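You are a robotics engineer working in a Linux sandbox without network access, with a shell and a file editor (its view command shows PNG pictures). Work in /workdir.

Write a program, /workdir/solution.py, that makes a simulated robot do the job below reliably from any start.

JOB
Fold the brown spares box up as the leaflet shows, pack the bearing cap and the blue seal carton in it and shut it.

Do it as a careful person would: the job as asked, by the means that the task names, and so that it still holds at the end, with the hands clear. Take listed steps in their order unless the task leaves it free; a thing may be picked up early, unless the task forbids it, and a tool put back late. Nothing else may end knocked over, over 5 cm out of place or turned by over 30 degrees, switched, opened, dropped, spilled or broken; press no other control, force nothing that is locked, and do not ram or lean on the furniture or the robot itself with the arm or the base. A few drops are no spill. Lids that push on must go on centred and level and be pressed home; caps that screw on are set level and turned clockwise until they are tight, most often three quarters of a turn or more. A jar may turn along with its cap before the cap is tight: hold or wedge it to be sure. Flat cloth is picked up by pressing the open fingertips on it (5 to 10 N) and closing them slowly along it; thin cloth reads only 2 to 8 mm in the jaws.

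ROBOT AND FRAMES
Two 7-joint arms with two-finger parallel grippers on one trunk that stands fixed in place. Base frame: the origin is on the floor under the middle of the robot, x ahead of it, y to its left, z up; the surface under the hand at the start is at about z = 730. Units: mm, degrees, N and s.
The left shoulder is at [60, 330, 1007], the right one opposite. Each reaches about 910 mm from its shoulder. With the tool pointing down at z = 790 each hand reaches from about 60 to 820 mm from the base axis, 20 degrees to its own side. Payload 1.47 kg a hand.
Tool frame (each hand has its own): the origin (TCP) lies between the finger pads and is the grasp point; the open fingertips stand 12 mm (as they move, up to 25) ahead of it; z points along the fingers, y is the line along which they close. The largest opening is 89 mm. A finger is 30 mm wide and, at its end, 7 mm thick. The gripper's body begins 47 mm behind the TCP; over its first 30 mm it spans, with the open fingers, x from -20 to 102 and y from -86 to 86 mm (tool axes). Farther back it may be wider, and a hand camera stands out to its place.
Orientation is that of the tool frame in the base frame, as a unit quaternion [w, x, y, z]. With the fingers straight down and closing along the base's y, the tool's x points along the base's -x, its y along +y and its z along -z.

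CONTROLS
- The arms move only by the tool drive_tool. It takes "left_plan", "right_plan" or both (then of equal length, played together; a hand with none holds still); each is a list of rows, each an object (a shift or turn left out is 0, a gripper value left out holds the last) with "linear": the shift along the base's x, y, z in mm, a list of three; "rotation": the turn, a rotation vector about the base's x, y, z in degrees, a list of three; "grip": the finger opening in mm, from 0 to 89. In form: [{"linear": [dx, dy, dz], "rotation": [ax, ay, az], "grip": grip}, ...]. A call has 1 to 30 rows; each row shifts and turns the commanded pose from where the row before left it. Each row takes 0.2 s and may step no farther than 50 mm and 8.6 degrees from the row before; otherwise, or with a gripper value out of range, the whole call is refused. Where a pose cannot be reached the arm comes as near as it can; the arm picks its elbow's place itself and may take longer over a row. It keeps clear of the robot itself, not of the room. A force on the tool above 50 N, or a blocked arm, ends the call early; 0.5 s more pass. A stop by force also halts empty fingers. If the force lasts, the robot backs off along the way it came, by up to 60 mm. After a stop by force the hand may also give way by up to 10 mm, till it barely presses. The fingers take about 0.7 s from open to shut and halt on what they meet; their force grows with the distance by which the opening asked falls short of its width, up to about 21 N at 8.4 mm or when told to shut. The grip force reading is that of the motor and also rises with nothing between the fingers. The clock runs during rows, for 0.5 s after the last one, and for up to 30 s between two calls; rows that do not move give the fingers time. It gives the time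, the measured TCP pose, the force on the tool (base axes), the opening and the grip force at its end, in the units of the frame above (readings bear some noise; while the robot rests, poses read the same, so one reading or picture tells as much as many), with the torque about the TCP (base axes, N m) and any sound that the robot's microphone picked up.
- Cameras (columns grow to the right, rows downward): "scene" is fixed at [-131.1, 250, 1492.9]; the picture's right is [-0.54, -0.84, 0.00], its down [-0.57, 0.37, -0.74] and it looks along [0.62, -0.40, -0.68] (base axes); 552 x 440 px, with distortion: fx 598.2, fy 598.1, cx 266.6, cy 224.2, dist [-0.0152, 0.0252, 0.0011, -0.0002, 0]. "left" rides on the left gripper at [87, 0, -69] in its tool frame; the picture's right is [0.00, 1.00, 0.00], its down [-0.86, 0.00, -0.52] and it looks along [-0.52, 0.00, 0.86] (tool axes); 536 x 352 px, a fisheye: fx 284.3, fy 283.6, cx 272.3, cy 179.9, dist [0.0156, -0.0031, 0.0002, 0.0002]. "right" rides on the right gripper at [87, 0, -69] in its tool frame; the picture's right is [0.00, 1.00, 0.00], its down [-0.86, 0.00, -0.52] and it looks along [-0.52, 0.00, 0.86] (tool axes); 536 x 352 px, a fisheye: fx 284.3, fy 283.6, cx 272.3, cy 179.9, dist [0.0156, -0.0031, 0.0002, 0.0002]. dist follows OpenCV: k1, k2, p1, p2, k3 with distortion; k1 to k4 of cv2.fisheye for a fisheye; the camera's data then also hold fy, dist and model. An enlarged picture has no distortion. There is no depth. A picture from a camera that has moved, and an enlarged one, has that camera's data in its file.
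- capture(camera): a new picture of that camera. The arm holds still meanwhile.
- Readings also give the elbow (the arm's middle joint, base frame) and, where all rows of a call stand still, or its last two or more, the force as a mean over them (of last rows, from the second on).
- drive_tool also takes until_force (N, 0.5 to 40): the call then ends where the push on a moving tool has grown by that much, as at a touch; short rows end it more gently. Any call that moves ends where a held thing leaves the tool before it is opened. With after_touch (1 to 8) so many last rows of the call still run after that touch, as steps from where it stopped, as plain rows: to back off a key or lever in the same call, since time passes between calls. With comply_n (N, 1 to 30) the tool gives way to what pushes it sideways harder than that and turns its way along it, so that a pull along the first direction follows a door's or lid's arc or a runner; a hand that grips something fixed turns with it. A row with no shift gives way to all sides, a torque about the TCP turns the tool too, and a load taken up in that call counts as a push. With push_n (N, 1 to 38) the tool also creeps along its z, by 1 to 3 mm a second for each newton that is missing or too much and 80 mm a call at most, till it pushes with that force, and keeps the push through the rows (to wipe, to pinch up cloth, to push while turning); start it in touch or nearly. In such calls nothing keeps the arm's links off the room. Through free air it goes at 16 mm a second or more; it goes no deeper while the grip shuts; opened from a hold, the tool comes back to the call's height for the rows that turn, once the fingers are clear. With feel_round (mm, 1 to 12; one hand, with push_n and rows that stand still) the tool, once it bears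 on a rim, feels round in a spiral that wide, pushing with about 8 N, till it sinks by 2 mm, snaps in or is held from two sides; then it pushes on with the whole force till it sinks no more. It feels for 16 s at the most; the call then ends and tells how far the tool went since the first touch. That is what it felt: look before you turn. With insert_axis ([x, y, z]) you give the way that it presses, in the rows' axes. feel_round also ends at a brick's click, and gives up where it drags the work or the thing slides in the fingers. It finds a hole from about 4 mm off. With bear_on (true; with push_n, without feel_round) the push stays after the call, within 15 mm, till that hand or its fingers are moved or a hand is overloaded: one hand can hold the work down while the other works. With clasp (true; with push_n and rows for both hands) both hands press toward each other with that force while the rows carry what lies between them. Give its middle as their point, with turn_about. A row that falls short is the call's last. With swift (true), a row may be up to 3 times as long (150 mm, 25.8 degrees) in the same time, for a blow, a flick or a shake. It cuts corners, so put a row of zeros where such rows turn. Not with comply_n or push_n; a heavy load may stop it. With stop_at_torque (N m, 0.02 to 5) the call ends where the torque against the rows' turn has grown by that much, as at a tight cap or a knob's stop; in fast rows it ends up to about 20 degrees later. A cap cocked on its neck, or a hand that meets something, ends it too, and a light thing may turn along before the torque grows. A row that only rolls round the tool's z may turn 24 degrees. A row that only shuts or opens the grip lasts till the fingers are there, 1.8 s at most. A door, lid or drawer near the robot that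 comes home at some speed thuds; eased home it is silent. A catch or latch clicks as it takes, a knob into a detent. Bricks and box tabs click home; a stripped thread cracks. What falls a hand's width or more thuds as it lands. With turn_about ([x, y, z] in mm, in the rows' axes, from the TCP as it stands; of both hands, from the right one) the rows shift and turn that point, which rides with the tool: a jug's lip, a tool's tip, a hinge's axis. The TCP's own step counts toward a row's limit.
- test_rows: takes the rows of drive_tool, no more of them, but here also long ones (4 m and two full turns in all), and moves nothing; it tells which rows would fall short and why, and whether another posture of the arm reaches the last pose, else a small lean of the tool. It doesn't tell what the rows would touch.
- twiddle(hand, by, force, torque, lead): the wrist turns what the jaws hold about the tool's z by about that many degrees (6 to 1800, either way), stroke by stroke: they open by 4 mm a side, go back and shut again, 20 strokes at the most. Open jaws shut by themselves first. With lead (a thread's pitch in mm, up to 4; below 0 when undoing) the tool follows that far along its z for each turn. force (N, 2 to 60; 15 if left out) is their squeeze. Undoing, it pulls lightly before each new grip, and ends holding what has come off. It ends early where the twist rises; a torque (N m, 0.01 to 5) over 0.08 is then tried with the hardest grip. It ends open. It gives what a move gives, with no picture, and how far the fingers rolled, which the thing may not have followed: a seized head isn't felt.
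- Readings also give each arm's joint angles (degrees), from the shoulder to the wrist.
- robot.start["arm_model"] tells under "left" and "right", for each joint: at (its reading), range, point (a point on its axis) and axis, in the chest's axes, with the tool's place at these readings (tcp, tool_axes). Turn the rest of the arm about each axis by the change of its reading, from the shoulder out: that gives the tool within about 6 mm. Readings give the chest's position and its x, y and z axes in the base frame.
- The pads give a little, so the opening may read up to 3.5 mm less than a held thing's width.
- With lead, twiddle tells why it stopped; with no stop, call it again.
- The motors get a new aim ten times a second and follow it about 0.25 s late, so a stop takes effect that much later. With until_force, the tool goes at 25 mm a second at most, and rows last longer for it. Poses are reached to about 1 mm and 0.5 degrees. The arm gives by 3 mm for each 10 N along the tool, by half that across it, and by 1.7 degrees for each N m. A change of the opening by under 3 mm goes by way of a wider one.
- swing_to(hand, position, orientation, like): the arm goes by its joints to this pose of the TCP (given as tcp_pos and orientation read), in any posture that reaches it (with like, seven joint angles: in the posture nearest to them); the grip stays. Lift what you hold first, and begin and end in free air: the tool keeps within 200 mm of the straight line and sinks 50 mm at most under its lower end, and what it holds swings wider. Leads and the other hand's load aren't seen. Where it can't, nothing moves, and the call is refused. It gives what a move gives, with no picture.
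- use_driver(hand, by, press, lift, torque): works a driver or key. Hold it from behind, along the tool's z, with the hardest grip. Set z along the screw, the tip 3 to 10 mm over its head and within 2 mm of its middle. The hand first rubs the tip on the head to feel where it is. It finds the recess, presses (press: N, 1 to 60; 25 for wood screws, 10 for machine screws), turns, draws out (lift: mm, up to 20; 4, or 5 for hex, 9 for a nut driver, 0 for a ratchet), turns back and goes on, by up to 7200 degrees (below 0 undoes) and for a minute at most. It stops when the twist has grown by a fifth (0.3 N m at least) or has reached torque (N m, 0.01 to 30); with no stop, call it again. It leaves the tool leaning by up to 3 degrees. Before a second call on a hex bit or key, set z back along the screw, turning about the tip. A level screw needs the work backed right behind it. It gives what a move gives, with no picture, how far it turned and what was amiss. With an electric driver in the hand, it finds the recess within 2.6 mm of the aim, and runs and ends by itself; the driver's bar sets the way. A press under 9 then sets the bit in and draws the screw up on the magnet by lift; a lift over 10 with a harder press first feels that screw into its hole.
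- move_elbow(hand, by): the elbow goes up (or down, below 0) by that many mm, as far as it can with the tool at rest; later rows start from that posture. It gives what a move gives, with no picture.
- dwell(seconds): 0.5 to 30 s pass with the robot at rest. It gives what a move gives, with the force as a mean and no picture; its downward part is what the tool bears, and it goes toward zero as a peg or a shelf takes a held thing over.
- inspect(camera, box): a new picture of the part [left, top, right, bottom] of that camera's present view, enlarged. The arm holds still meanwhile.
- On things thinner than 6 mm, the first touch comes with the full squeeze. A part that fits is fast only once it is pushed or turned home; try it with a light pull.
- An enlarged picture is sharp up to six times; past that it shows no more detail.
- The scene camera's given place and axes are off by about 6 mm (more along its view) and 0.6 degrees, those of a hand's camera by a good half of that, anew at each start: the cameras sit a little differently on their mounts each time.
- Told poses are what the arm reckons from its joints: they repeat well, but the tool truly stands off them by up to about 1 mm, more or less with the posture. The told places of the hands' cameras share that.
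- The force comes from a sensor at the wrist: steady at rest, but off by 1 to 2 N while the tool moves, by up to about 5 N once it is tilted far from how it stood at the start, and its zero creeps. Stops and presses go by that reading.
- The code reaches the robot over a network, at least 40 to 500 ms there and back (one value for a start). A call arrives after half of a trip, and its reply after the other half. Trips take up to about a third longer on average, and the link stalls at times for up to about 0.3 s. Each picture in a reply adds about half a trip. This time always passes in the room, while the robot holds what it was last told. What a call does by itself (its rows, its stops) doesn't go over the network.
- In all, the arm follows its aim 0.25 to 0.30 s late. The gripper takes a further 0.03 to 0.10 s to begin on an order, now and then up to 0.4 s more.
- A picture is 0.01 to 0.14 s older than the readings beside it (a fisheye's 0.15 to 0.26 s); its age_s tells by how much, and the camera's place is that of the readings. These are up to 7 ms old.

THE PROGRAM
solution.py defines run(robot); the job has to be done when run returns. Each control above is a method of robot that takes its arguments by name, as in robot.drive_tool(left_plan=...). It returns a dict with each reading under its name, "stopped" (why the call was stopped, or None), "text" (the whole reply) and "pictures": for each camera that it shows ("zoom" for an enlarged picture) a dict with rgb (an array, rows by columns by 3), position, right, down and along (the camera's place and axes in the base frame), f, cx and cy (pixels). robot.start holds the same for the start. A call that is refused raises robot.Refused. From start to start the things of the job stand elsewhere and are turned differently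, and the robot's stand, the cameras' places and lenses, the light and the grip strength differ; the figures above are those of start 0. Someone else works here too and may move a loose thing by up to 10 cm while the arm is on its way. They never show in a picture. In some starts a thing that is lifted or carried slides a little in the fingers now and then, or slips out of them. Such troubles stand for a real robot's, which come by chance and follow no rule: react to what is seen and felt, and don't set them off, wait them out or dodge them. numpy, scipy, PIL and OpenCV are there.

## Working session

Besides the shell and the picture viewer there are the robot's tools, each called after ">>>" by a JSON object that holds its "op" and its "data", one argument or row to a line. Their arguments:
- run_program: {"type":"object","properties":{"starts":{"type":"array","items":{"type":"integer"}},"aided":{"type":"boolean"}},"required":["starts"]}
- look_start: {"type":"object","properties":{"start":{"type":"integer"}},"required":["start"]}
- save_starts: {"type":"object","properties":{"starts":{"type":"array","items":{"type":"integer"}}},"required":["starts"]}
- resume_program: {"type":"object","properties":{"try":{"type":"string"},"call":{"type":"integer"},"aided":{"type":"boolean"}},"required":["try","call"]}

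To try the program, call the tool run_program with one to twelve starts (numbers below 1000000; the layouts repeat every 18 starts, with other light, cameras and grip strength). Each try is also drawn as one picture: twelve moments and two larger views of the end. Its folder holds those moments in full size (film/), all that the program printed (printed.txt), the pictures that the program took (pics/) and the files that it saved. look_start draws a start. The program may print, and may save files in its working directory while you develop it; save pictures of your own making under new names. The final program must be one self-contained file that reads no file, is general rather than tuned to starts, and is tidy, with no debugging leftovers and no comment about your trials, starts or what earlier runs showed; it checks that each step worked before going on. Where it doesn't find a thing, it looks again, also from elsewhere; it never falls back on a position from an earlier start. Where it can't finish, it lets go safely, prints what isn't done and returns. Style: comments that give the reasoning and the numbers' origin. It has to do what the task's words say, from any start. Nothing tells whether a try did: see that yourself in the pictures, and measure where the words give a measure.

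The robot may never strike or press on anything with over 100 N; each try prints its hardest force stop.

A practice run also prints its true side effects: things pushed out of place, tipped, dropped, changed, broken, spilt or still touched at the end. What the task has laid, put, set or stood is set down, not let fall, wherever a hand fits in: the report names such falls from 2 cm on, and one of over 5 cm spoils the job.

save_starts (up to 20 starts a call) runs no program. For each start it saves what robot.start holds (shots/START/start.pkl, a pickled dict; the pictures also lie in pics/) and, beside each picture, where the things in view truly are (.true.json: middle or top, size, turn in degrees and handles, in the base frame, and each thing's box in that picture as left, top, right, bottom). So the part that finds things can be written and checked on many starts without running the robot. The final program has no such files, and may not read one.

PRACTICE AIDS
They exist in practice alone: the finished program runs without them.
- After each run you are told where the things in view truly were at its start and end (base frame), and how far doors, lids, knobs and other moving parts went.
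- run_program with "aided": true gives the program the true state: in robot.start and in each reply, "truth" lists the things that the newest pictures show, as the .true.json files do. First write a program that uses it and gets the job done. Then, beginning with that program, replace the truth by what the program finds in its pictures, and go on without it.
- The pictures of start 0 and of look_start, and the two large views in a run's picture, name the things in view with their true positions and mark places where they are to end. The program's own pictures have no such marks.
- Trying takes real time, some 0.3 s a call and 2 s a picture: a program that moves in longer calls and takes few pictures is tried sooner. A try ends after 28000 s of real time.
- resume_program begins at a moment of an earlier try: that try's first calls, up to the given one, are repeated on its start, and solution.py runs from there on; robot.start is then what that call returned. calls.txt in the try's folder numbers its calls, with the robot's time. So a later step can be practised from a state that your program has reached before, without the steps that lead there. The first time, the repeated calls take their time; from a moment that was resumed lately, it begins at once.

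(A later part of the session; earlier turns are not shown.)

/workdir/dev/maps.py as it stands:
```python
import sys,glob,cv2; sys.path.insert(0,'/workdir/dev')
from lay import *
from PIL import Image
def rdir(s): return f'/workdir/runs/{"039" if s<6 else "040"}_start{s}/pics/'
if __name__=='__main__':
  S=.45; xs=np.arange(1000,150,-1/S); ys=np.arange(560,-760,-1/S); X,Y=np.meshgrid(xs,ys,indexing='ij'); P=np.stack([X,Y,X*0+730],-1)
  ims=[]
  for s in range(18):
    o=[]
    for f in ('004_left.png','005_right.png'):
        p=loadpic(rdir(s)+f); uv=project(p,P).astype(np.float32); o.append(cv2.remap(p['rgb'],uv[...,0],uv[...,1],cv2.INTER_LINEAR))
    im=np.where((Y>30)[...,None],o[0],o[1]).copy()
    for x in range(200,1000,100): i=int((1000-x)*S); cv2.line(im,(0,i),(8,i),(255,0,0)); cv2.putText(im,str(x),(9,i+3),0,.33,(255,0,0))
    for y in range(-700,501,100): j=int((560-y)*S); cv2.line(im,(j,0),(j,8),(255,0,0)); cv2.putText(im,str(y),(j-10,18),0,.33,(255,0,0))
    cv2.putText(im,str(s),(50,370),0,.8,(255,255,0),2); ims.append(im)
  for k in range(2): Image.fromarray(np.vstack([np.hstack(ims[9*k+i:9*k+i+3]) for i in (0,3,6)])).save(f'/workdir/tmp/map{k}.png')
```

```bash
cd /workdir && cat src/b_vision.py
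```

```text
# ---------------------------------------------------------------------------------------------
# Seeing
# ---------------------------------------------------------------------------------------------
class View:
    """A picture of a hand's camera.  `mount` corrects the told camera: shift (mm), turn (deg)."""

    def __init__(self, picture, mount=np.zeros(6)):
        self.picture = picture
        self.log = np.log(picture['rgb'].astype(np.float32) + 4)
        self.mount = mount

    def camera(self, mount=None):
        mount = self.mount if mount is None else mount
        axes = np.array([self.picture[k] for k in ('right', 'down', 'along')], float).T
        return np.array(self.picture['position']) + axes @ mount[:3], axes @ turn(mount[3:])

    def pixels(self, points, mount=None):
        position, axes = self.camera(mount)
        d = (points - position) @ axes
        radius = np.maximum(np.hypot(d[..., 0], d[..., 1]), 1e-9)
        angle = np.arctan2(radius, d[..., 2])
        scale = angle * np.polyval([*self.picture['dist'][::-1], 1], angle ** 2) / radius
        return np.stack([self.picture['f'] * scale * d[..., 0] + self.picture['cx'],
                         self.picture['fy'] * scale * d[..., 1] + self.picture['cy']], -1)

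    def sample(self, points):
        """Log colours at these points of the room; NaN outside the picture."""
        uv = self.pixels(points).astype(np.float32).reshape(points.shape[0], -1, 2)
        out = cv2.remap(self.log, uv[..., 0], uv[..., 1], cv2.INTER_LINEAR,
                        borderMode=cv2.BORDER_CONSTANT, borderValue=(np.nan,) * 3)
        return out.reshape(points.shape)


def grid(frame, xs, ys, z):
    x, y = np.meshgrid(xs, ys, indexing='ij')
    return frame.point(np.stack([x, y, np.full(x.shape, float(z))], -1))


def brown(log):
    """Where log colours are those of card or bench, whatever the camera's colour cast."""
    with np.errstate(invalid='ignore'):
        red, yellow = log[..., 0] - log[..., 1], log[..., 1] - log[..., 2]
        return (red > 0.0) & (red + yellow > 0.3) & (log[..., 1] > np.log(40))


# A crease is a dark line about 5 mm wide; the two of the rolled wall merge to one of 12 mm.
# Each entry: the part whose folding hides it, its two ends and its width.
CREASES = [('back', (-100, -WALL_Y), (100, -WALL_Y), 5), ('back', (-95, LID_Y), (95, LID_Y), 5),
           ('flap', (-90, FLAP_Y), (90, FLAP_Y), 5),
           ('front', (-34, WALL_Y), (34, WALL_Y), 5),
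           ('front', (-98, (ROLL_Y + INNER_Y) / 2), (98, (ROLL_Y + INNER_Y) / 2), 12)]
for _s in (1, -1):
    CREASES += [(('side', _s), (_s * SIDE_X, -78), (_s * SIDE_X, 78), 5),
                (('side', _s), (_s * 110, EAR_Y), (_s * 150, EAR_Y), 5),
                (('side', _s), (_s * 110, -EAR_Y), (_s * 150, -EAR_Y), 5),
                ('front', (_s * 81, WALL_Y), (_s * 99, WALL_Y), 5),
                (('wing', _s), (_s * WING_X, -294), (_s * WING_X, -146), 5)]


def search_creases(views, folded):
    """Coarse pose of the box anywhere on the bench: the best match of the creases still flat."""
    step, half = 2.0, 620
    line = np.arange(-half, half, step)
    tops = []
    for view in views:
        log = view.sample(grid(WORLD, 520 + line, -150 + line, CARD))
        known = ndimage.binary_erosion(brown(log), iterations=4)
        tops.append((np.nan_to_num(log.mean(-1)), known.astype(np.float32)))
    best = (-np.inf, None)
    for yaw in np.arange(-70, 71, 1.5):
        frame = Frame(520, -150, yaw)
        warp = cv2.getRotationMatrix2D((half / step,) * 2, -yaw, 1)
        dark, count = np.zeros((2, len(line), len(line)), np.float32), 0
        for grey, known in tops:
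            grey, known = (cv2.warpAffine(a, warp, a.shape) for a in (grey, known))
            count = count + known
            for axis in (0, 1):
                smooth = cv2.blur(cv2.GaussianBlur(grey, (0, 0), 1.0), (5, 1) if axis == 0 else (1, 5))
                sides = np.roll(smooth, 4, axis) + np.roll(smooth, -4, axis)
                dark[axis] += known * np.clip(sides / 2 - smooth, -0.06, 0.06)
        dark /= np.maximum(count, 1)
        score = 0
        for part, a, b, _ in CREASES:
            if part not in folded:
                n = int(np.hypot(b[0] - a[0], b[1] - a[1]) / step)
                axis = 0 if a[0] == b[0] else 1
                total = cv2.boxFilter(dark[axis], -1, (n, 1) if axis == 0 else (1, n), normalize=False)
                score = score + np.roll(total, [-int(round((p + q) / 2 / step)) for p, q in zip(a, b)], (0, 1))
        i, j = np.unravel_index(np.argmax(score), score.shape)
        if score[i, j] * step > best[0]:
            best = (score[i, j] * step, frame.child(line[i], line[j]))
    return best


class Sighting:
    """Short pieces of the box's lines, with how strongly a view shows each at offsets across it."""

    STEP = 0.5

    def __init__(self, view, frame, lines, reach):
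        self.view, self.frame = view, frame
        self.offsets = np.arange(-reach - 14, reach + 14.1, self.STEP)
        middles, normals, responses = [], [], []
        for a, b, width in lines:
            a, b = np.array(a, float), np.array(b, float)
            length = np.linalg.norm(b - a)
            along = (b - a) / length
            normal = np.array([-along[1], along[0], 0])
            count = max(1, round(length / 26))
            for t in (np.arange(count) + 0.5) * length / count:
                run = np.linspace(-0.5, 0.5, 20) * length / count
                patch = a + (t + run)[:, None, None] * along + self.offsets[:, None] * normal
                middles.append(a + t * along)
                normals.append(normal)
                responses.append(self._response(view.sample(frame.point(patch)), width))
        self.middles, self.normals, self.responses = np.array(middles), np.array(normals), np.array(responses)

    def _response(self, log, width):
        """Depth of a dark line of this width, or for width 0 the height of a step of either sign."""
        grey = np.nan_to_num(log.mean(-1)).mean(0)
        gap = round((width / 2 + 3.5 if width else 2) / self.STEP)
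        smooth = ndimage.gaussian_filter1d(grey, (width / 4 if width else 0.7) / self.STEP)
        before, after = np.roll(smooth, gap), np.roll(smooth, -gap)
        strength = (before + after) / 2 - smooth - np.abs(before - after) / 4 if width else np.abs(before - after)
        clear = ndimage.minimum_filter1d(brown(log).mean(0) > 0.6, 2 * gap + 5, mode='constant')
        return np.where(clear, strength, 0)

    def across(self, dx, dy, dyaw):
        """Each piece's offset if the box stood moved by this much."""
        dx, dy, a = (np.asarray(v, float)[..., None] for v in (dx, dy, np.radians(dyaw)))
        x, y = self.middles[:, 0], self.middles[:, 1]
        return (dx - a * y) * self.normals[:, 0] + (dy + a * x) * self.normals[:, 1]

    def best_shift(self, reach):
        """The pose within reach that puts most pieces on a line; single strong lines count little."""
        line = np.arange(-reach, reach + 0.1, 1.0)
        dx, dy, dyaw = np.meshgrid(line, line, np.linspace(-1, 1, 21) * reach / 4, indexing='ij')
        index = np.rint((self.across(dx, dy, dyaw) - self.offsets[0]) / self.STEP).astype(int)
        index = np.clip(index, 0, len(self.offsets) - 1)
        score = np.tanh(self.responses / 0.08)[np.arange(len(self.middles)), index].sum(-1)
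        best = np.unravel_index(np.argmax(score), score.shape)
        return self.frame.child(dx[best], dy[best], dyaw[best])

    def marks(self):
        """For the pieces seen within 3 mm of their place: the ray (camera axes), the piece and its normal."""
        near = np.abs(self.offsets) <= 3
        peaks = np.argmax(self.responses[:, near], 1)
        seen = (self.responses[:, near].max(1) > 0.03) & (peaks > 0) & (peaks < near.sum() - 1)
        points = self.frame.point(self.middles + self.offsets[near][peaks][:, None] * self.normals)
        position, axes = self.view.camera()
        return ((points - position) @ axes)[seen], self.middles[seen], self.normals[seen]


def mark_errors(view, marks, frame, mount=None):
    """How far across its line each mark's ray meets the box (mm)."""
    rays, middles, normals = marks
    position, axes = view.camera(mount)
    rays = rays @ axes.T
    hits = position + rays * ((BENCH_Z + middles[:, 2] - position[2]) / rays[:, 2])[:, None]
    return ((frame.local(hits) - middles) * normals).sum(1)


def fit_box(view, guess, lines, reach=14):
    """The box's pose near `guess`, and the number of pieces that agree with it in x and in y."""
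    frame = Sighting(view, guess, lines, reach).best_shift(reach)
    for _ in range(2):
        marks = Sighting(view, frame, lines, 3).marks()
        start = np.array(list(frame))
        # The weak pull toward the start only settles directions in which no line was seen.
        errors = lambda p: np.r_[mark_errors(view, marks, Frame(*p)), 0.05 * (p - start)]
        frame = Frame(*least_squares(errors, start, loss='cauchy', f_scale=0.8).x)
    agree = np.abs(mark_errors(view, marks, frame)) < 1.5
    return frame, np.abs(marks[2][agree, :2]).sum(0)


def calibrate(views, guess, lines):
    """Fit the flat blank and the mounts of both cameras together.  views: {hand: [View, ...]}."""
    marks = [(k, view, Sighting(view, fit_box(view, guess, lines)[0], lines, 3).marks())
             for k, hand in enumerate(views) for view in views[hand]]
    spread = np.tile([2.5, 2.5, 2.5, 0.35, 0.35, 0.35], len(views))     # the stated mounting errors

    def errors(p):
        return np.concatenate([mark_errors(view, m, Frame(*p[:3]), p[3 + 6 * k:9 + 6 * k])
                               for k, view, m in marks] + [p[3:] / spread])

    p = least_squares(errors, np.r_[list(guess), np.zeros(len(spread))], loss='soft_l1').x
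    return Frame(*p[:3]), {hand: p[3 + 6 * k:9 + 6 * k] for k, hand in enumerate(views)}


def card_colour(view, frame):
    """Log colour of the card in this view; colours are judged against it, not against fixed values."""
    log = view.sample(grid(frame, np.arange(-250, 250, 5), np.arange(-300, 350, 5), CARD))
    return np.median(log[brown(log)], 0)


def tints(log, card):
    """Redness, yellowness and brightness, each as a log ratio to the card's."""
    d = cv2.GaussianBlur(log, (3, 3), 0) - card
    return d[..., 0] - d[..., 1], d[..., 1] - d[..., 2], d[..., 1]


class Bench:
    """The bench's front edge, and how far each place on it is from anything that stands there."""

    STEP = 3.0
    XS, YS = np.arange(100, 950, STEP), np.arange(-800, 560, STEP)

    def __init__(self, views, box, items):
        bare = np.zeros((len(self.XS), len(self.YS)), bool)
        for view in views:
            red, yellow, light = tints(view.sample(grid(WORLD, self.XS, self.YS, 0)), card_colour(view, box))
            with np.errstate(invalid='ignore'):
                bare |= (np.abs(red) < 0.1) & (np.abs(yellow) < 0.13) & (light > -0.5)
        labels, _ = ndimage.label(ndimage.binary_opening(bare, iterations=2))
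        bare = labels == np.argmax(np.bincount(labels[labels > 0]))
        # The blank may overhang and the fingers hide stretches, hence a fit that ignores outliers.
        seen = bare.any(0)
        first, ys = self.XS[bare.argmax(0)[seen]] - self.STEP / 2, self.YS[seen]
        self.edge = least_squares(lambda p: p[0] + p[1] * ys - first, [np.median(first), 0],
                                  loss='cauchy', f_scale=3).x
        points = grid(WORLD, self.XS, self.YS, 0)
        taken = ~bare & (self.support(points) > 12)
        for item in items:                          # these may be moved, so they are kept apart
            taken &= np.linalg.norm(points - item.origin, axis=-1) > 52
        self.distance = ndimage.distance_transform_edt(~ndimage.binary_opening(taken)) * self.STEP

    def support(self, points):
        """How far points lie behind the front edge."""
        return points[..., 0] - self.edge[0] - self.edge[1] * points[..., 1]

    def room(self, points):
        i = np.clip(np.rint((points[..., 0] - self.XS[0]) / self.STEP), 0, len(self.XS) - 1).astype(int)
        j = np.clip(np.rint((points[..., 1] - self.YS[0]) / self.STEP), 0, len(self.YS) - 1).astype(int)
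        return self.distance[i, j]


# Length, width and height of the two items.
ITEMS = {'bearing cap': (80, 24, 24), 'seal carton': (45, 45, 22)}


def find_item(view, name, card, near=None, floor=0):
    """The item's frame (x along its length), or None: a blob of its colour that has its shape."""
    length, width, height = ITEMS[name]
    step = 1.5 if near is None else 0.7
    xs, ys = np.arange(150, 900, step), np.arange(-750, 520, step)
    if near is not None:
        xs, ys = near.x + np.arange(-160, 160, step), near.y + np.arange(-160, 160, step)
    # Halfway up, the sides that show beyond the top leave the outline's middle where it is.
    red, yellow, light = tints(view.sample(grid(WORLD, xs, ys, floor + height / 2)), card)
    with np.errstate(invalid='ignore'):
        if name == 'seal carton':                   # blue is 1.15 less warm than card, grey 0.5
            mask = (red + yellow < -0.8) & (light > -1.3)
        else:
            mask = (np.abs(red + yellow + 0.5) < 0.22) & (light > -0.6)
    size = round(4 / step)
    mask = ndimage.binary_closing(mask, np.ones((size, size)), iterations=2)
    mask = ndimage.binary_opening(ndimage.binary_fill_holes(mask), np.ones((size, size)), iterations=2)
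    best = (1.0, None)
    for contour in cv2.findContours(mask.astype(np.uint8), cv2.RETR_EXTERNAL, cv2.CHAIN_APPROX_NONE)[0]:
        (j, i), (a, b), angle = cv2.minAreaRect(contour)
        yaw = 90 - angle if a > b else -angle
        fill = cv2.contourArea(contour) / max(a * b, 1)
        misfit = max(abs(max(a, b) * step - length - 3) / 15, abs(min(a, b) * step - width - 3) / 12, (1 - fill) / 0.35)
        if misfit < best[0]:
            best = (misfit, Frame(xs[0] + i * step, ys[0] + j * step, yaw))
    return best[1]
```

```bash
cd /workdir && cat src/c_plan.py; cat dev/t3.py
```

```text
# ---------------------------------------------------------------------------------------------
# Where the box should stand for a step
# ---------------------------------------------------------------------------------------------
SCOOP_OPENING = 75.0            # at this opening a pad's lower corner is the finger's lowest point
SCOOP_LEAN = 20.0               # the pad leans back by this much so that the edge rides on it
EAR_CAMERA = 65.0               # the camera's azimuth at the ears: off the holder and off the wrist's stop
HOLD_LEAN = 24.0                # a holding hand leans out of the working hand's way


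class Panel:
    """A flat panel to be scooped up.  Its own frame lies on its crease, -x toward its free edge."""

    def __init__(self, hand, crease, outward, length, along, camera, room):
        self.hand, self.crease, self.yaw, self.length = hand, crease, outward - 180, length
        self.along = along      # where along the edge it is taken
        self.camera = camera    # the hand's camera is on the +y (1) or -y (-1) side of that frame
        self.room = room        # what the hand needs beyond the edge

    def frame(self, box):
        return box.child(*self.crease, self.yaw)

    def rotation(self, roll, lean, yaw=0):
        """Jaws across the edge: rolled along it, leaning back from it and turned about the vertical."""
        return about_z(yaw * self.camera) @ turn([0, -lean, 0]) @ tool(90 * self.camera, roll, -90 * self.camera)

    def corner(self, x, opening=SCOOP_OPENING):
        """A lower corner of the outer finger's pad, in the tool frame."""
        return np.array([x, -self.camera * opening / 2, tip_z(opening) - 0.5])


# The working hand's camera always points away from the holding hand.
PANELS = {'front': Panel('left', (0, INNER_Y), 90, FRONT_EDGE - INNER_Y, 0, 1, 30),
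          'flap': Panel('right', (0, FLAP_Y), -90, FLAP_Y - FLAP_EDGE, 0, -1, 30)}
for _s in (1, -1):
    PANELS['side', _s] = Panel('right', (_s * SIDE_X, 0), 90 - 90 * _s, SIDE_EDGE - SIDE_X, 45 * _s, _s, 45)
    PANELS['wing', _s] = Panel('right', (_s * WING_X, -232), 90 - 90 * _s, WING_EDGE - WING_X, 12 * _s, _s, 45)

# Hand, place and lean's azimuth of the fingertips that hold the card down.
HOLDS = {'base front': ('left', (0, 55), 110), 'base back': ('right', (0, -35), -90),
         'lid': ('left', (0, -150), 100), 'base middle': ('left', (0, 30), 100)}
TIPS = np.array([0, 0, 25.])


def holding_tool(name):
    hand, _, toward = HOLDS[name]
    return tool(90 if hand == 'left' else -90, HOLD_LEAN, toward)


def outline(folded):
    """Points round the card that still lies flat, and round the tray."""
    rings = [[(-105, 90), (105, 90), (105, -138), (99, -303), (-99, -303), (-105, -138), (-105, 90)]]
    if 'front' not in folded:
        rings.append([(-104, 90), (-100, 198), (100, 198), (104, 90)])
    if 'flap' not in folded:
        rings.append([(-93, -303), (-81, -345), (81, -345), (93, -303)])
    for s in (1, -1):
        wide = 108 if ('side', s) in folded else SIDE_EDGE
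        if ('ears', s) not in folded:
            rings.append([(s * 104, 142), (s * wide, 138), (s * wide, -138), (s * 104, -142)])
        if ('wing', s) not in folded:
            rings.append([(s * 99, -144), (s * 141, -185), (s * 141, -277), (s * 99, -294)])
    return [np.linspace(a, b, 2 + int(np.hypot(a[0] - b[0], a[1] - b[1]) / 20))
            for ring in rings for a, b in zip(ring, ring[1:])]


class Needs:
    """What a step asks of the box's place, all in the box frame."""

    def __init__(self):
        self.poses = []         # (hand, TCP, rotation) that must be in reach
        self.supported = [(x, y) for x in (-95, 95) for y in (-80, 80)]     # points over the bench
        self.free = []          # (x, y, radius) that must be clear

    def reach(self, hand, p, rotation, spot=TIPS, frame=WORLD):
        tcp, rotation, _ = frame.pose(p, rotation, spot)
        self.poses.append((hand, tcp - WORLD.origin, rotation))

    def hold(self, name):
        hand, place, _ = HOLDS[name]
        self.reach(hand, [*place, CARD], holding_tool(name))
        self.reach(hand, [*place, 110], holding_tool(name))

    def scoop(self, name):
        panel = PANELS[name]
        frame, edge, y = panel.frame(WORLD), -panel.length, panel.along
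        for x, z, roll, lean, yaw in ((edge - 8, 0, 5, 3, 4), (edge - 8, 110, 5, 3, 4),
                                      (edge + 12, 15, -13, SCOOP_LEAN, -4), (-22, 38, 0, SCOOP_LEAN, 0),
                                      (42, 15, 0, 0, 0)):
            self.reach(panel.hand, [x, y, z], panel.rotation(roll, lean, yaw), panel.corner(0), frame)
        self.supported += [frame.point([edge - 8, y + d, 0])[:2] for d in (-PAD_HALF, PAD_HALF)]
        self.free += [(*frame.point([edge, y + d, 0])[:2], panel.room) for d in (-PAD_HALF, PAD_HALF)]


def needs_of(step):
    needs = Needs()
    kind, s = step if isinstance(step, tuple) else (step, 0)
    if kind == 'side':
        needs.hold('base front')
        needs.scoop(step)
    elif kind == 'ears':                            # s: front (1) or back (-1)
        needs.hold('base back' if s > 0 else 'base front')
        for x in (1, -1):
            for p in ((148 * x, 90 * s, 14), (148 * x, 90 * s, 100), (90 * x, 135 * s, 14), (70 * x, 50 * s, 14)):
                needs.reach('left' if s > 0 else 'right', p, tool(EAR_CAMERA * s))
            needs.free += [(148 * x, 90 * s, 28), (120 * x, 135 * s, 24)]
    elif kind == 'front':
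        needs.hold('base back')
        needs.scoop(step)
        needs.reach('left', (0, 45, 50), tool(0, -5, 90))
    elif kind in ('flap', 'wing'):
        needs.hold('lid')
        needs.scoop(step)
        needs.supported += [(x, y) for x in (-80, 80) for y in (-145, -285)]
    else:                                           # raising the lid, packing and shutting
        needs.hold('base middle')
        needs.reach('right', (0, -300, 14), tool(0))
        needs.reach('right', (0, -345, 8), tool(0, 35, -90))
        needs.reach('right', (0, 25, 52), tool(0, 10, -90))
        needs.reach('right', (0, -90, 190), tool(0, 10, -90))
        needs.supported.append((0, -345))
        needs.free.append((0, -350, 30))
        for x in (-45, 45):
            needs.reach('left', (x, -5, 100), tool(0, 8, 120))
    return needs


def wrist_distance(hand, tcp, fingers):
    """From the shoulder to the wrist's centre, which lies beside the tool's axis, toward the shoulder."""
    d = tcp - WRIST_BACK * fingers - SHOULDER[hand]
    along = (d * fingers).sum(-1)
    across = np.sqrt(np.maximum((d * d).sum(-1) - along ** 2, 0))
    return np.hypot(across - WRIST_OFFSET, along)


def wrist_roll(hand, tcp, rotation):
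    """The camera's azimuth counted from straight away from the shoulder: the last joint's angle."""
    d = tcp - WRIST_BACK * rotation[..., 2] - SHOULDER[hand]
    return wrap(np.degrees(np.arctan2(rotation[..., 1, 0], rotation[..., 0, 0]) - np.arctan2(d[..., 1], d[..., 0])))


def reach_margin(hand, tcp, rotation):
    """mm to spare: the elbow works between 135 and 649 mm, the last joint up to 175 degrees."""
    distance = wrist_distance(hand, tcp, rotation[..., 2])
    return np.minimum(np.minimum(632 - distance, distance - 160), 2 * (163 - np.abs(wrist_roll(hand, tcp, rotation))))


class Planner:
    """Rates poses of the box (rows of x, y, yaw) by the mm they leave to spare."""

    ENOUGH, AMPLE = 0.0, 12.0

    def __init__(self, bench, items):
        self.bench, self.items = bench, items

    @staticmethod
    def _placed(poses, p):
        c, s = cosd(poses[:, 2]), sind(poses[:, 2])
        return np.stack([poses[:, 0] + c * p[0] - s * p[1], poses[:, 1] + s * p[0] + c * p[1],
                         np.full(len(poses), BENCH_Z + (p[2] if len(p) > 2 else 0))], -1)

    def _room(self, points, beside_items=0):
        room = self.bench.room(points)
        for name, item in self.items.items():
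            over = np.maximum(np.abs(item.local(points)[:, :2]) - np.array(ITEMS[name][:2]) / 2, 0)
            room = np.minimum(room, np.hypot(*over.T) + beside_items)
        return room

    def clearance(self, poses, folded):
        return np.min([self._room(self._placed(poses, p)) for edge in outline(folded) for p in edge], 0)

    def margin(self, poses, needs):
        turns = Rotation.from_euler('z', poses[:, 2:], degrees=True).as_matrix()
        margins = [reach_margin(hand, self._placed(poses, p), turns @ r) for hand, p, r in needs.poses]
        margins += [self.bench.support(self._placed(poses, p)) - 3 for p in needs.supported]
        # The items are lower than the finger's linkage, so only the finger itself needs room there.
        margins += [self._room(self._placed(poses, (x, y)), max(0, r - 24)) - r for x, y, r in needs.free]
        return np.min(margins, 0)

    def suits(self, box, step):
        return self.margin(np.array([list(box)]), needs_of(step))[0]

    def better_place(self, box, folded, steps, handle):
        """A pose that suits the first of the steps and as many after it as can be, and to which the
        box can slide straight without touching anything.  handle: what the sliding hand needs."""
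        here = np.array(list(box))
        poses = np.stack(np.meshgrid(here[0] + np.arange(-160, 161, 8), here[1] + np.arange(-160, 321, 10),
                                     np.arange(-30, 31, 3), indexing='ij'), -1).reshape(-1, 3)
        spare = np.minimum(self.margin(poses, handle), self.margin(poses, needs_of(steps[0])))
        poses, spare = poses[spare > -25], spare[spare > -25]
        if len(poses):
            start = self.clearance(here[None], folded)[0]
            clear = np.ones(len(poses), bool)
            for t in np.linspace(1, 1 / 16, 16):    # steps shorter than an item is wide
                gap = self.clearance(here + t * (poses[clear] - here), folded)
                clear[clear] = gap >= (12 if t == 1 else min(start - 2, 6))
                if not clear.any():
                    return None
            poses, spare = poses[clear], spare[clear]
        if not len(poses):
            return None
        for step in steps[1:]:
            also = np.minimum(spare, self.margin(poses, needs_of(step)))
            good = also >= self.ENOUGH + 6          # the card creeps a few mm with each fold
            if not good.any():
                break
            poses, spare = poses[good], also[good]
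        way = np.hypot(*(poses - here)[:, :2].T) + 2 * np.abs(poses[:, 2] - here[2])
        return Frame(*poses[np.argmax(np.minimum(spare, 2 * self.AMPLE) - 0.03 * way)])


import sys,time; sys.path.insert(0,'/workdir/dev')
from maps import rdir,things,loadpic,pickle,Image
exec(''.join(open('/workdir/src/'+f).read() for f in ('a_base.py','b_vision.py','c_plan.py')))
np.set_printoptions(precision=0,suppress=True,linewidth=200)
def handle(s):
    n=Needs(); n.reach('right',(103*s,-20,20),tool(-90)); n.reach('right',(103*s,-20,110),tool(-90)); return n
for s in range(18):
    V=[View(loadpic(rdir(s)+f)) for f in ('004_left.png','005_right.png')]; T=things(s)
    t=T['brown spares box']; box=Frame(*t['centre'][:2],wrap(t['yaw']+180))
    its={n:Frame(*T[tn]['centre'][:2],T[tn]['yaw']) for n,tn in (('bearing cap','bearing cap'),('seal carton','blue seal carton'))}
    b=Bench(V,box,its.values()); taken=b.distance==0
    row=taken[np.argmin(abs(b.XS-500))]; free=np.where(~row&(b.YS<200)&(b.YS>-800))[0]; lo=free.min()
    taken[np.ix_(b.XS<470,(np.arange(len(b.YS))>=lo)&(b.YS<205))]=False
    b.distance=ndimage.distance_transform_edt(~taken)*3
    P=Planner(b,its); m={k:P.suits(box,('side',k)) for k in (1,-1)}; first=max(m,key=m.get)
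    steps=[('side',first),('side',-first),('ears',-1),('ears',1),'front','flap',('wing',1),('wing',-1),'lid']
    folded=set(); o=f'{s} E{b.edge[0]:.0f} {np.array(list(box))} sides{np.array([m[1],m[-1]])} '; t0=time.time()
    for i,st in enumerate(steps):
        mm=P.suits(box,st)
        if i and mm<0:
            k=max([k for k in (1,-1) if ('side',k) in folded],key=lambda k:P.margin(np.array([list(box)]),handle(k))[0])
            nb=P.better_place(box,folded,steps[i:],handle(k))
            if nb is None: o+=' NONE'
            else: box=nb; o+=f' >{np.array(list(box))}'; mm=P.suits(box,st)
        o+=f' {"".join(str(x)[:2] for x in st) if isinstance(st,tuple) else st[:2]}:{mm:.0f}'; folded.add(st)
    print(' '.join(o.split()),f'{time.time()-t0:.1f}s')
```

```bash
cd /workdir && cat dev/lib.py
```

```text
import numpy as np, time, pickle
from scipy.spatial.transform import Rotation as Rot
np.set_printoptions(precision=1,suppress=True,linewidth=200)
def unit(v):
    v=np.asarray(v,float); return v/np.linalg.norm(v)
def q2R(q): return Rot.from_quat([q[1],q[2],q[3],q[0]]).as_matrix()
def R2q(R):
    x,y,z,w=Rot.from_matrix(R).as_quat(); return [w,x,y,z]
def rot(axis,deg): return Rot.from_rotvec(unit(axis)*np.radians(deg)).as_matrix()
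def Rx(d): return rot([1,0,0],d)
def Ry(d): return rot([0,1,0],d)
def Rz(d): return rot([0,0,1],d)
DOWN=np.diag([-1.,1,-1])
def rv(R): return np.degrees(Rot.from_matrix(R).as_rotvec())
class Bot:
    def __init__(s,robot):
        s.r=robot; s.last=robot.start; s.truth={}
        s.note(robot.start)
    def note(s,r):
        if 'left_tcp_pos' in r: s.last=r
        for t in r.get('truth') or []: s.truth[t['name'].replace('brown spares box ','')]=t
        return r
    def pose(s,h): return np.array(s.last[h+'_tcp_pos'],float), q2R(s.last[h+'_orientation'])
    def force(s,h): return np.array(s.last[h+'_force'],float)
    def rows(s,h,wps,step=40,turn=8):
        p,R=s.pose(h); out=[]
        for w in wps:
            p1,R1=np.asarray(w[0],float),w[1]
            g=w[2] if len(w)>2 else None
            d=p1-p; a=rv(R1@R.T)
            n=max(1,int(np.ceil(max(np.linalg.norm(d)/step,np.linalg.norm(a)/turn))))
            for i in range(n):
                row={'linear':(d/n).tolist(),'rotation':(a/n).tolist()}
                if g is not None: row['grip']=float(g)
                out.append(row)
            p,R=p1,R1
        return out
    def go(s,left=None,right=None,step=40,turn=8,**kw):
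        pl={}
        if left is not None: pl['left_plan']=s.rows('left',left,step,turn)
        if right is not None: pl['right_plan']=s.rows('right',right,step,turn)
        n=max(len(v) for v in pl.values())
        for v in pl.values(): v+= [{'linear':[0,0,0]}]*(n-len(v))
        for i in range(0,n,30):
            r=s.note(s.r.drive_tool(**{k:v[i:i+30] for k,v in pl.items()},**kw))
            if r['stopped']: print('  STOPPED',r['stopped']); break
        return r
    def cap(s,c): return s.note(s.r.capture(camera=c))['pictures'][c]
    def zoom(s,c,box): return s.note(s.r.inspect(camera=c,box=[int(b) for b in box]))['pictures']['zoom']
    def boxframe(s):
        d=s.truth; t=d['brown spares box']; a=t['yaw']+180
        return np.array([t['centre'][0],t['centre'][1],730.]),Rz(a)
    def angles(s):
        return {n:t['now'] for n,t in s.truth.items() if 'now' in t}
def project(pic,P):
    P=np.asarray(P,float); d=P-np.asarray(pic['position'])
    x=d@np.asarray(pic['right']); y=d@np.asarray(pic['down']); z=d@np.asarray(pic['along'])
    fx=pic['f']; fy=pic.get('fy',fx); m=pic.get('model')
    if m=='fisheye':
        r=np.hypot(x,y); th=np.arctan2(r,z); k=pic['dist']; t2=th*th
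        s=th*(1+t2*(k[0]+t2*(k[1]+t2*(k[2]+t2*k[3]))))/np.maximum(r,1e-9); a,b=x*s,y*s
    else:
        z=np.maximum(z,1e-3); a,b=x/z,y/z
        if m=='radial':
            k1,k2,p1,p2,k3=pic['dist']; r2=a*a+b*b; s=1+r2*(k1+r2*(k2+r2*k3))
            a,b=a*s+2*p1*a*b+p2*(r2+2*a*a), b*s+p1*(r2+2*b*b)+2*p2*a*b
    return np.stack([fx*a+pic['cx'],fy*b+pic['cy']],-1)
def loadpic(path):
    import json
    from PIL import Image
    p=json.load(open(path[:-4]+'.json')); p={k:(np.array(v) if isinstance(v,list) else v) for k,v in p.items()}
    p['rgb']=np.array(Image.open(path).convert('RGB')); return p
SHORT={'left side':'Ls','right side':'Rs','left front ear':'LF','right front ear':'RF','left back ear':'LB','right back ear':'RB','front wall':'fw','wall top':'wt','inner wall':'iw','back wall':'bw','lid':'lid','left lid wing':'Lw','right lid wing':'Rw','lid flap':'fl'}
def report(b,tag,c=None,B=None,hands=('left','right')):
    if c is None: c,B=np.zeros(3),np.eye(3)
    a=b.angles(); t=b.truth.get('brown spares box',{})
    s=f"{b.last['clock']:6.1f} {tag:10s}"
    for h in hands:
        p,R=b.pose(h); s+=f" {h[0]}tip{(p+25*R[:,2]-c)@B} F{b.force(h)@B}"
    s+=' | '+' '.join(f'{v}={a[k]:.0f}' for k,v in SHORT.items() if k in a and abs(a[k])>.6)
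    if t: s+=f" | {t['centre']} {t['yaw']} {t['tilt']}"
    print(s)
def rodr(a,t):
    K=np.array([[0,-a[2],a[1]],[a[2],0,-a[0]],[-a[1],a[0],0]]); return np.eye(3)+np.sin(t)*K+(1-np.cos(t))*K@K
class Kin:
    def __init__(s,start,h):
        if 'arm_model' not in start: start=pickle.load(open('/workdir/shots/9/start.pkl','rb'))
        m=start['arm_model'][h]; s.h=h; o=np.array(start['chest position']); C=np.array(start['chest axes']).T
        s.q0=np.array(m['at']); s.lim=np.array(m['range']); s.P=np.array(m['point'])@C.T+o
        s.A=np.array([unit(a) for a in np.array(m['axis'])@C.T]); s.p=C@np.array(m['tcp'])+o; s.R=C@np.array(m['tool_axes']).T
    def fk(s,q):
        R=np.eye(3); t=np.zeros(3); P=[];A=[]
        for i in range(7):
            P.append(R@s.P[i]+t); A.append(R@s.A[i])
            Q=rodr(s.A[i],np.radians(q[i]-s.q0[i])); t=t+R@(s.P[i]-Q@s.P[i]); R=R@Q
        return R@s.p+t,R@s.R,np.array(P),np.array(A)
    def ik(s,p,R,q=None,q3=0):
        if q is None:
            d=p-250*R[:,2]-s.P[0]; az=np.degrees(np.arctan2(d[1],d[0])); taz=np.degrees(np.arctan2(R[1,0],R[0,0]))
            sg=1 if s.h=='left' else -1
            q=np.array([-sg*az,15,0,100,0,60,sg*((taz-az+180)%360-180)])
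        q=np.array(q,float)
        for i in range(60):
            pp,RR,P,A=s.fk(q); e=np.r_[(p-pp)/300,Rot.from_matrix(R@RR.T).as_rotvec()]
            J=np.vstack([np.cross(A,pp-P).T/300,A.T]); Ji=J.T@np.linalg.inv(J@J.T+1e-3*np.eye(6))
            n=np.zeros(7); n[2]=np.radians(q3-q[2])*.3
            dq=Ji@e+(np.eye(7)-np.linalg.pinv(J)@J)@n; dq*=min(1,.3/max(abs(dq).max(),1e-9))
            q=np.clip(q+np.degrees(dq),s.lim[:,0]+1,s.lim[:,1]-1)
            if abs(dq).max()<2e-4: break
        return q,np.linalg.norm(e)*300
def tool(az,lean=0,toward=0):
    """camera side at azimuth az; the hand's top leans by lean degrees toward azimuth toward"""
    return rot([-np.sin(np.radians(toward)),np.cos(np.radians(toward)),0],lean)@Rz(az-180)@DOWN
def tipz(g): return np.interp(g,[0,15,30,45,60,75,89],[25,25.4,25,23.7,21.3,17.5,12])
import builtins
_log=open('log.txt','a') if __import__('os').path.exists('.link') else None
def print(*a):
    builtins.print(*a,file=_log,flush=True)
class Ex(Bot):
    """experiments in the box's frame; places are those of the fingertips' middle"""
    def __init__(s,robot,frame=None):
        super().__init__(robot); s.K={h:Kin(robot.start,h) for h in('left','right')}
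        s.f={'left':0,'right':0}
        s.c,s.B=frame if frame is not None else s.boxframe()
    def T(s,p,R,g=0,f=0,x=0): return (s.c+s.B@np.array(p,float)-s.B@R@[x,f*g/2,tipz(g)],s.B@R,g)
    def note(s,r):
        for k in r:
            if 'reach' in k or 'short' in k: print('   !!',k,r[k])
        return super().note(r)
    def swing(s,h,p,R,*a):
        P,RR,_=s.T(p,R,*a); q,e=s.K[h].ik(P,RR)
        s.note(s.r.swing_to(hand=h,position=P.tolist(),orientation=R2q(RR),like=q.tolist()))
        print('swing',h,q,round(e,1),s.last[h+'_joint angles'],s.last['stopped'])
    def D(s,h,lin,n=1,g=None,**kw):
        row={'linear':(s.B@np.array(lin,float)).tolist()}
        if g is not None: row['grip']=g
        r=s.note(s.r.drive_tool(**{h+'_plan':[row]*n},**kw))
        if r['stopped']: print('   stopped:',r['stopped'][:75]) if 'as was asked' not in r['stopped'] else None
        return r
    def M(s,h,*wps,**kw): return s.go(**{h:[s.T(*w) for w in wps]},**kw)
    def tip(s,h):
        p,R=s.pose(h); g=s.last[h+'_gripper_width']; return (p+R@[0,s.f[h]*g/2,tipz(g)]-s.c)@s.B
    def rep(s,tag,hands=('left','right')):
        a=s.angles(); t=s.truth.get('brown spares box',{}); o=f"{s.last['clock']:6.1f} {tag:8s}"
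        for h in hands: o+=f" {h[0]}{s.tip(h)} F{s.force(h)@s.B}"
        o+=' | '+' '.join(f'{v}={a[k]:.0f}' for k,v in SHORT.items() if k in a and abs(a[k])>.6)
        if t: o+=f" | {(np.array(t['centre'])-s.c)@s.B} {t['yaw']:.0f} {t['tilt']}"
        print(o)
class Ex2(Ex):
    """keeps the commanded pose, so that rows are exact steps between planned poses"""
    def __init__(s,*a):
        super().__init__(*a); s.cmd={h:s.pose(h) for h in ('left','right')}
    def sync(s,h): s.cmd[h]=s.pose(h)
    def P(s,p,R,loc): return s.c+s.B@np.array(p,float)-s.B@R@np.array(loc,float),s.B@R
    def at(s,h,loc):
        p,R=s.pose(h); return (p+R@np.array(loc,float)-s.c)@s.B
    def path(s,h,wps,step=40,turn=8,**kw):
        """wps: (TCP, R[, grip]) in the base frame"""
        p,R=s.cmd[h]; rows=[]; cm=[]
        for w in wps:
            d=w[0]-p; a=rv(w[1]@R.T); n=max(1,int(np.ceil(max(np.linalg.norm(d)/step,np.linalg.norm(a)/turn))))
            for i in range(n):
                row={'linear':(d/n).tolist(),'rotation':(a/n).tolist()}
                if len(w)>2 and w[2] is not None: row['grip']=float(w[2])
                rows.append(row)
            p,R=w[0],w[1]
        for i in range(0,len(rows),30):
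            r=s.note(s.r.drive_tool(**{h+'_plan':rows[i:i+30]},**kw))
            if r['stopped']:
                if 'as was asked' not in r['stopped']: print('  STOP',r['stopped'][:100])
                s.sync(h); return r
        s.cmd[h]=(p,R); return r
    def shift(s,h,d,g=None,**kw):
        p,R=s.cmd[h]; return s.path(h,[(p+s.B@np.array(d,float),R,g)],**kw)
    def swingto(s,h,P,R):
        q,e=s.K[h].ik(P,R); s.note(s.r.swing_to(hand=h,position=P.tolist(),orientation=R2q(R),like=q.tolist())); s.sync(h)
        print('swing',h,q,round(e,1),s.last['stopped'])
    def w(s,h): return s.last[h+'_gripper_width']
    def st(s,tag,h,loc=None):
        a=s.angles(); t=s.truth.get('brown spares box',{}); g=s.w(h)
        o=f"{s.last['clock']:6.1f} {tag:7s} {h[0]}{s.at(h,loc(g) if loc else [0,0,tipz(g)])} F{s.force(h)@s.B} T{np.array(s.last[h+'_ft_torque'])@s.B*100} g{g} {s.last[h+'_grasp_force']}"
        o+=' | '+' '.join(f'{v}={a[k]:.0f}' for k,v in SHORT.items() if k in a and abs(a[k])>.6)
        if t: o+=f" | {((np.array(t['centre'])-s.c)@s.B)[:2]} {t['yaw']:.0f} {t['tilt']}"
        print(o)
HINGE={'right side':((-101.5,0),180,51.5),'left side':((101.5,0),0,51.5),'right lid wing':((-97,-232),180,44.5),'left lid wing':((97,-232),0,44.5),'lid flap':((0,-300.6),-90,44.5),'inner wall':((0,144.4),90,50.4)}
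def truthframe(b):
    """box frame from the truth, refined with all flat pivots in view"""
    t={x['name'].replace('brown spares box ',''):x for x in b.last.get('truth') or []} or b.truth
    ref={'right side':(-101.5,0),'left side':(101.5,0),'front wall':(0,86.6),'back wall':(0,-86.6)}
    if abs(t.get('back wall',{'now':9})['now'])<2:
        ref['lid']=(0,-137.5)
        if abs(t.get('lid',{'now':9})['now'])<2: ref.update({'lid flap':(0,-300.6),'left lid wing':(97,-219.2),'right lid wing':(-97,-219.2)})
    A=[(0,0)]+[ref[n] for n in ref if n in t]; Q=[t['brown spares box']['centre'][:2]]+[t[n]['pivot'][:2] for n in ref if n in t]
    A=np.array(A,float);Q=np.array(Q,float); a=A-A.mean(0); q=Q-Q.mean(0)
    ang=np.degrees(np.arctan2((a[:,0]*q[:,1]-a[:,1]*q[:,0]).sum(),(a*q).sum())); B=Rz(ang)
    return np.r_[Q.mean(0)-B[:2,:2]@A.mean(0),730.],B
def hingeframe(b,name):
    """frame on the hinge: -x points out toward the panel's edge"""
    c,B=truthframe(b); (x,y),az,L=HINGE[name]
    b.c=c+B@[x,y,0]; b.B=B@Rz(az-180); return L
def press(b,h,N,bias,loc=None):
    b.path(h,[b.cmd[h]]*4,push_n=N,insert_axis=[0,0,-1])
def hold(b,h,p,N,R,bias=(0,0)):
    """press with shut fingers on box-frame point p"""
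    loc=[-15*np.sign(R[2,0]) if abs(R[2,0])>.05 else 0,0,24.5]
    b.swingto(h,*b.P([p[0],p[1],120],R,loc))
    b.path(h,[(*b.P([p[0],p[1],10],R,loc),0)],step=25); F0=b.force(h)
    b.shift(h,[0,0,-14],step=2,until_force=3)
    for i in range(6):
        F=(b.force(h)-F0)@b.B-[bias[0],bias[1],0]
        if abs(F[2]-N)<2 and np.hypot(*F[:2])<2: break
        b.shift(h,[F[0]/2,F[1]/2,-(N-F[2])/3.2],step=3); b.st('hold',h,lambda g:loc)
def hold(b,h,p,N,R,bias=(0,0)):
    loc=[-15*np.sign(R[2,0]) if abs(R[2,0])>.05 else 0,0,24.5]
    b.swingto(h,*b.P([p[0],p[1],120],R,loc))
    b.path(h,[(*b.P([p[0],p[1],10],R,loc),0)],step=25); F0=b.force(h)
    b.shift(h,[0,0,-14],step=2,until_force=3); d=np.zeros(3)
    for i in range(4):
        b.note(b.r.drive_tool(**{h+'_plan':[{'linear':(b.B@d).tolist()}]+[{'linear':[0,0,0]}]*5},push_n=N,insert_axis=[0,0,-1],bear_on=True))
        F=(b.force(h)-F0)@b.B-[bias[0],bias[1],0]; b.st('hold',h,lambda g:loc)
        if abs(F[2]-N)<3 and np.hypot(*F[:2])<2: break
        d=np.array([F[0]/1.5,F[1]/1.5,0])
def _st(s,tag,h,loc=None):
    a=s.angles(); t=s.truth.get('brown spares box',{}); g=s.w(h); k='left' if h=='right' else 'right'
    o=f"{s.last['clock']:5.0f} {tag:6s} {h[0]}{s.at(h,loc(g) if loc else [0,0,tipz(g)])} F{s.force(h)@s.B} g{g} o{np.round(s.force(k)@s.B).astype(int)}"
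    o+='|'+' '.join(f'{v}={a[k]:.0f}' for k,v in SHORT.items() if k in a and abs(a[k])>.6)
    if t: o+=f"|{np.round(((np.array(t['centre'])-s.c)@s.B)[:2]).astype(int)} {t['yaw']:.0f}"
    print(' '.join(o.split()))
Ex2.st=_st
```

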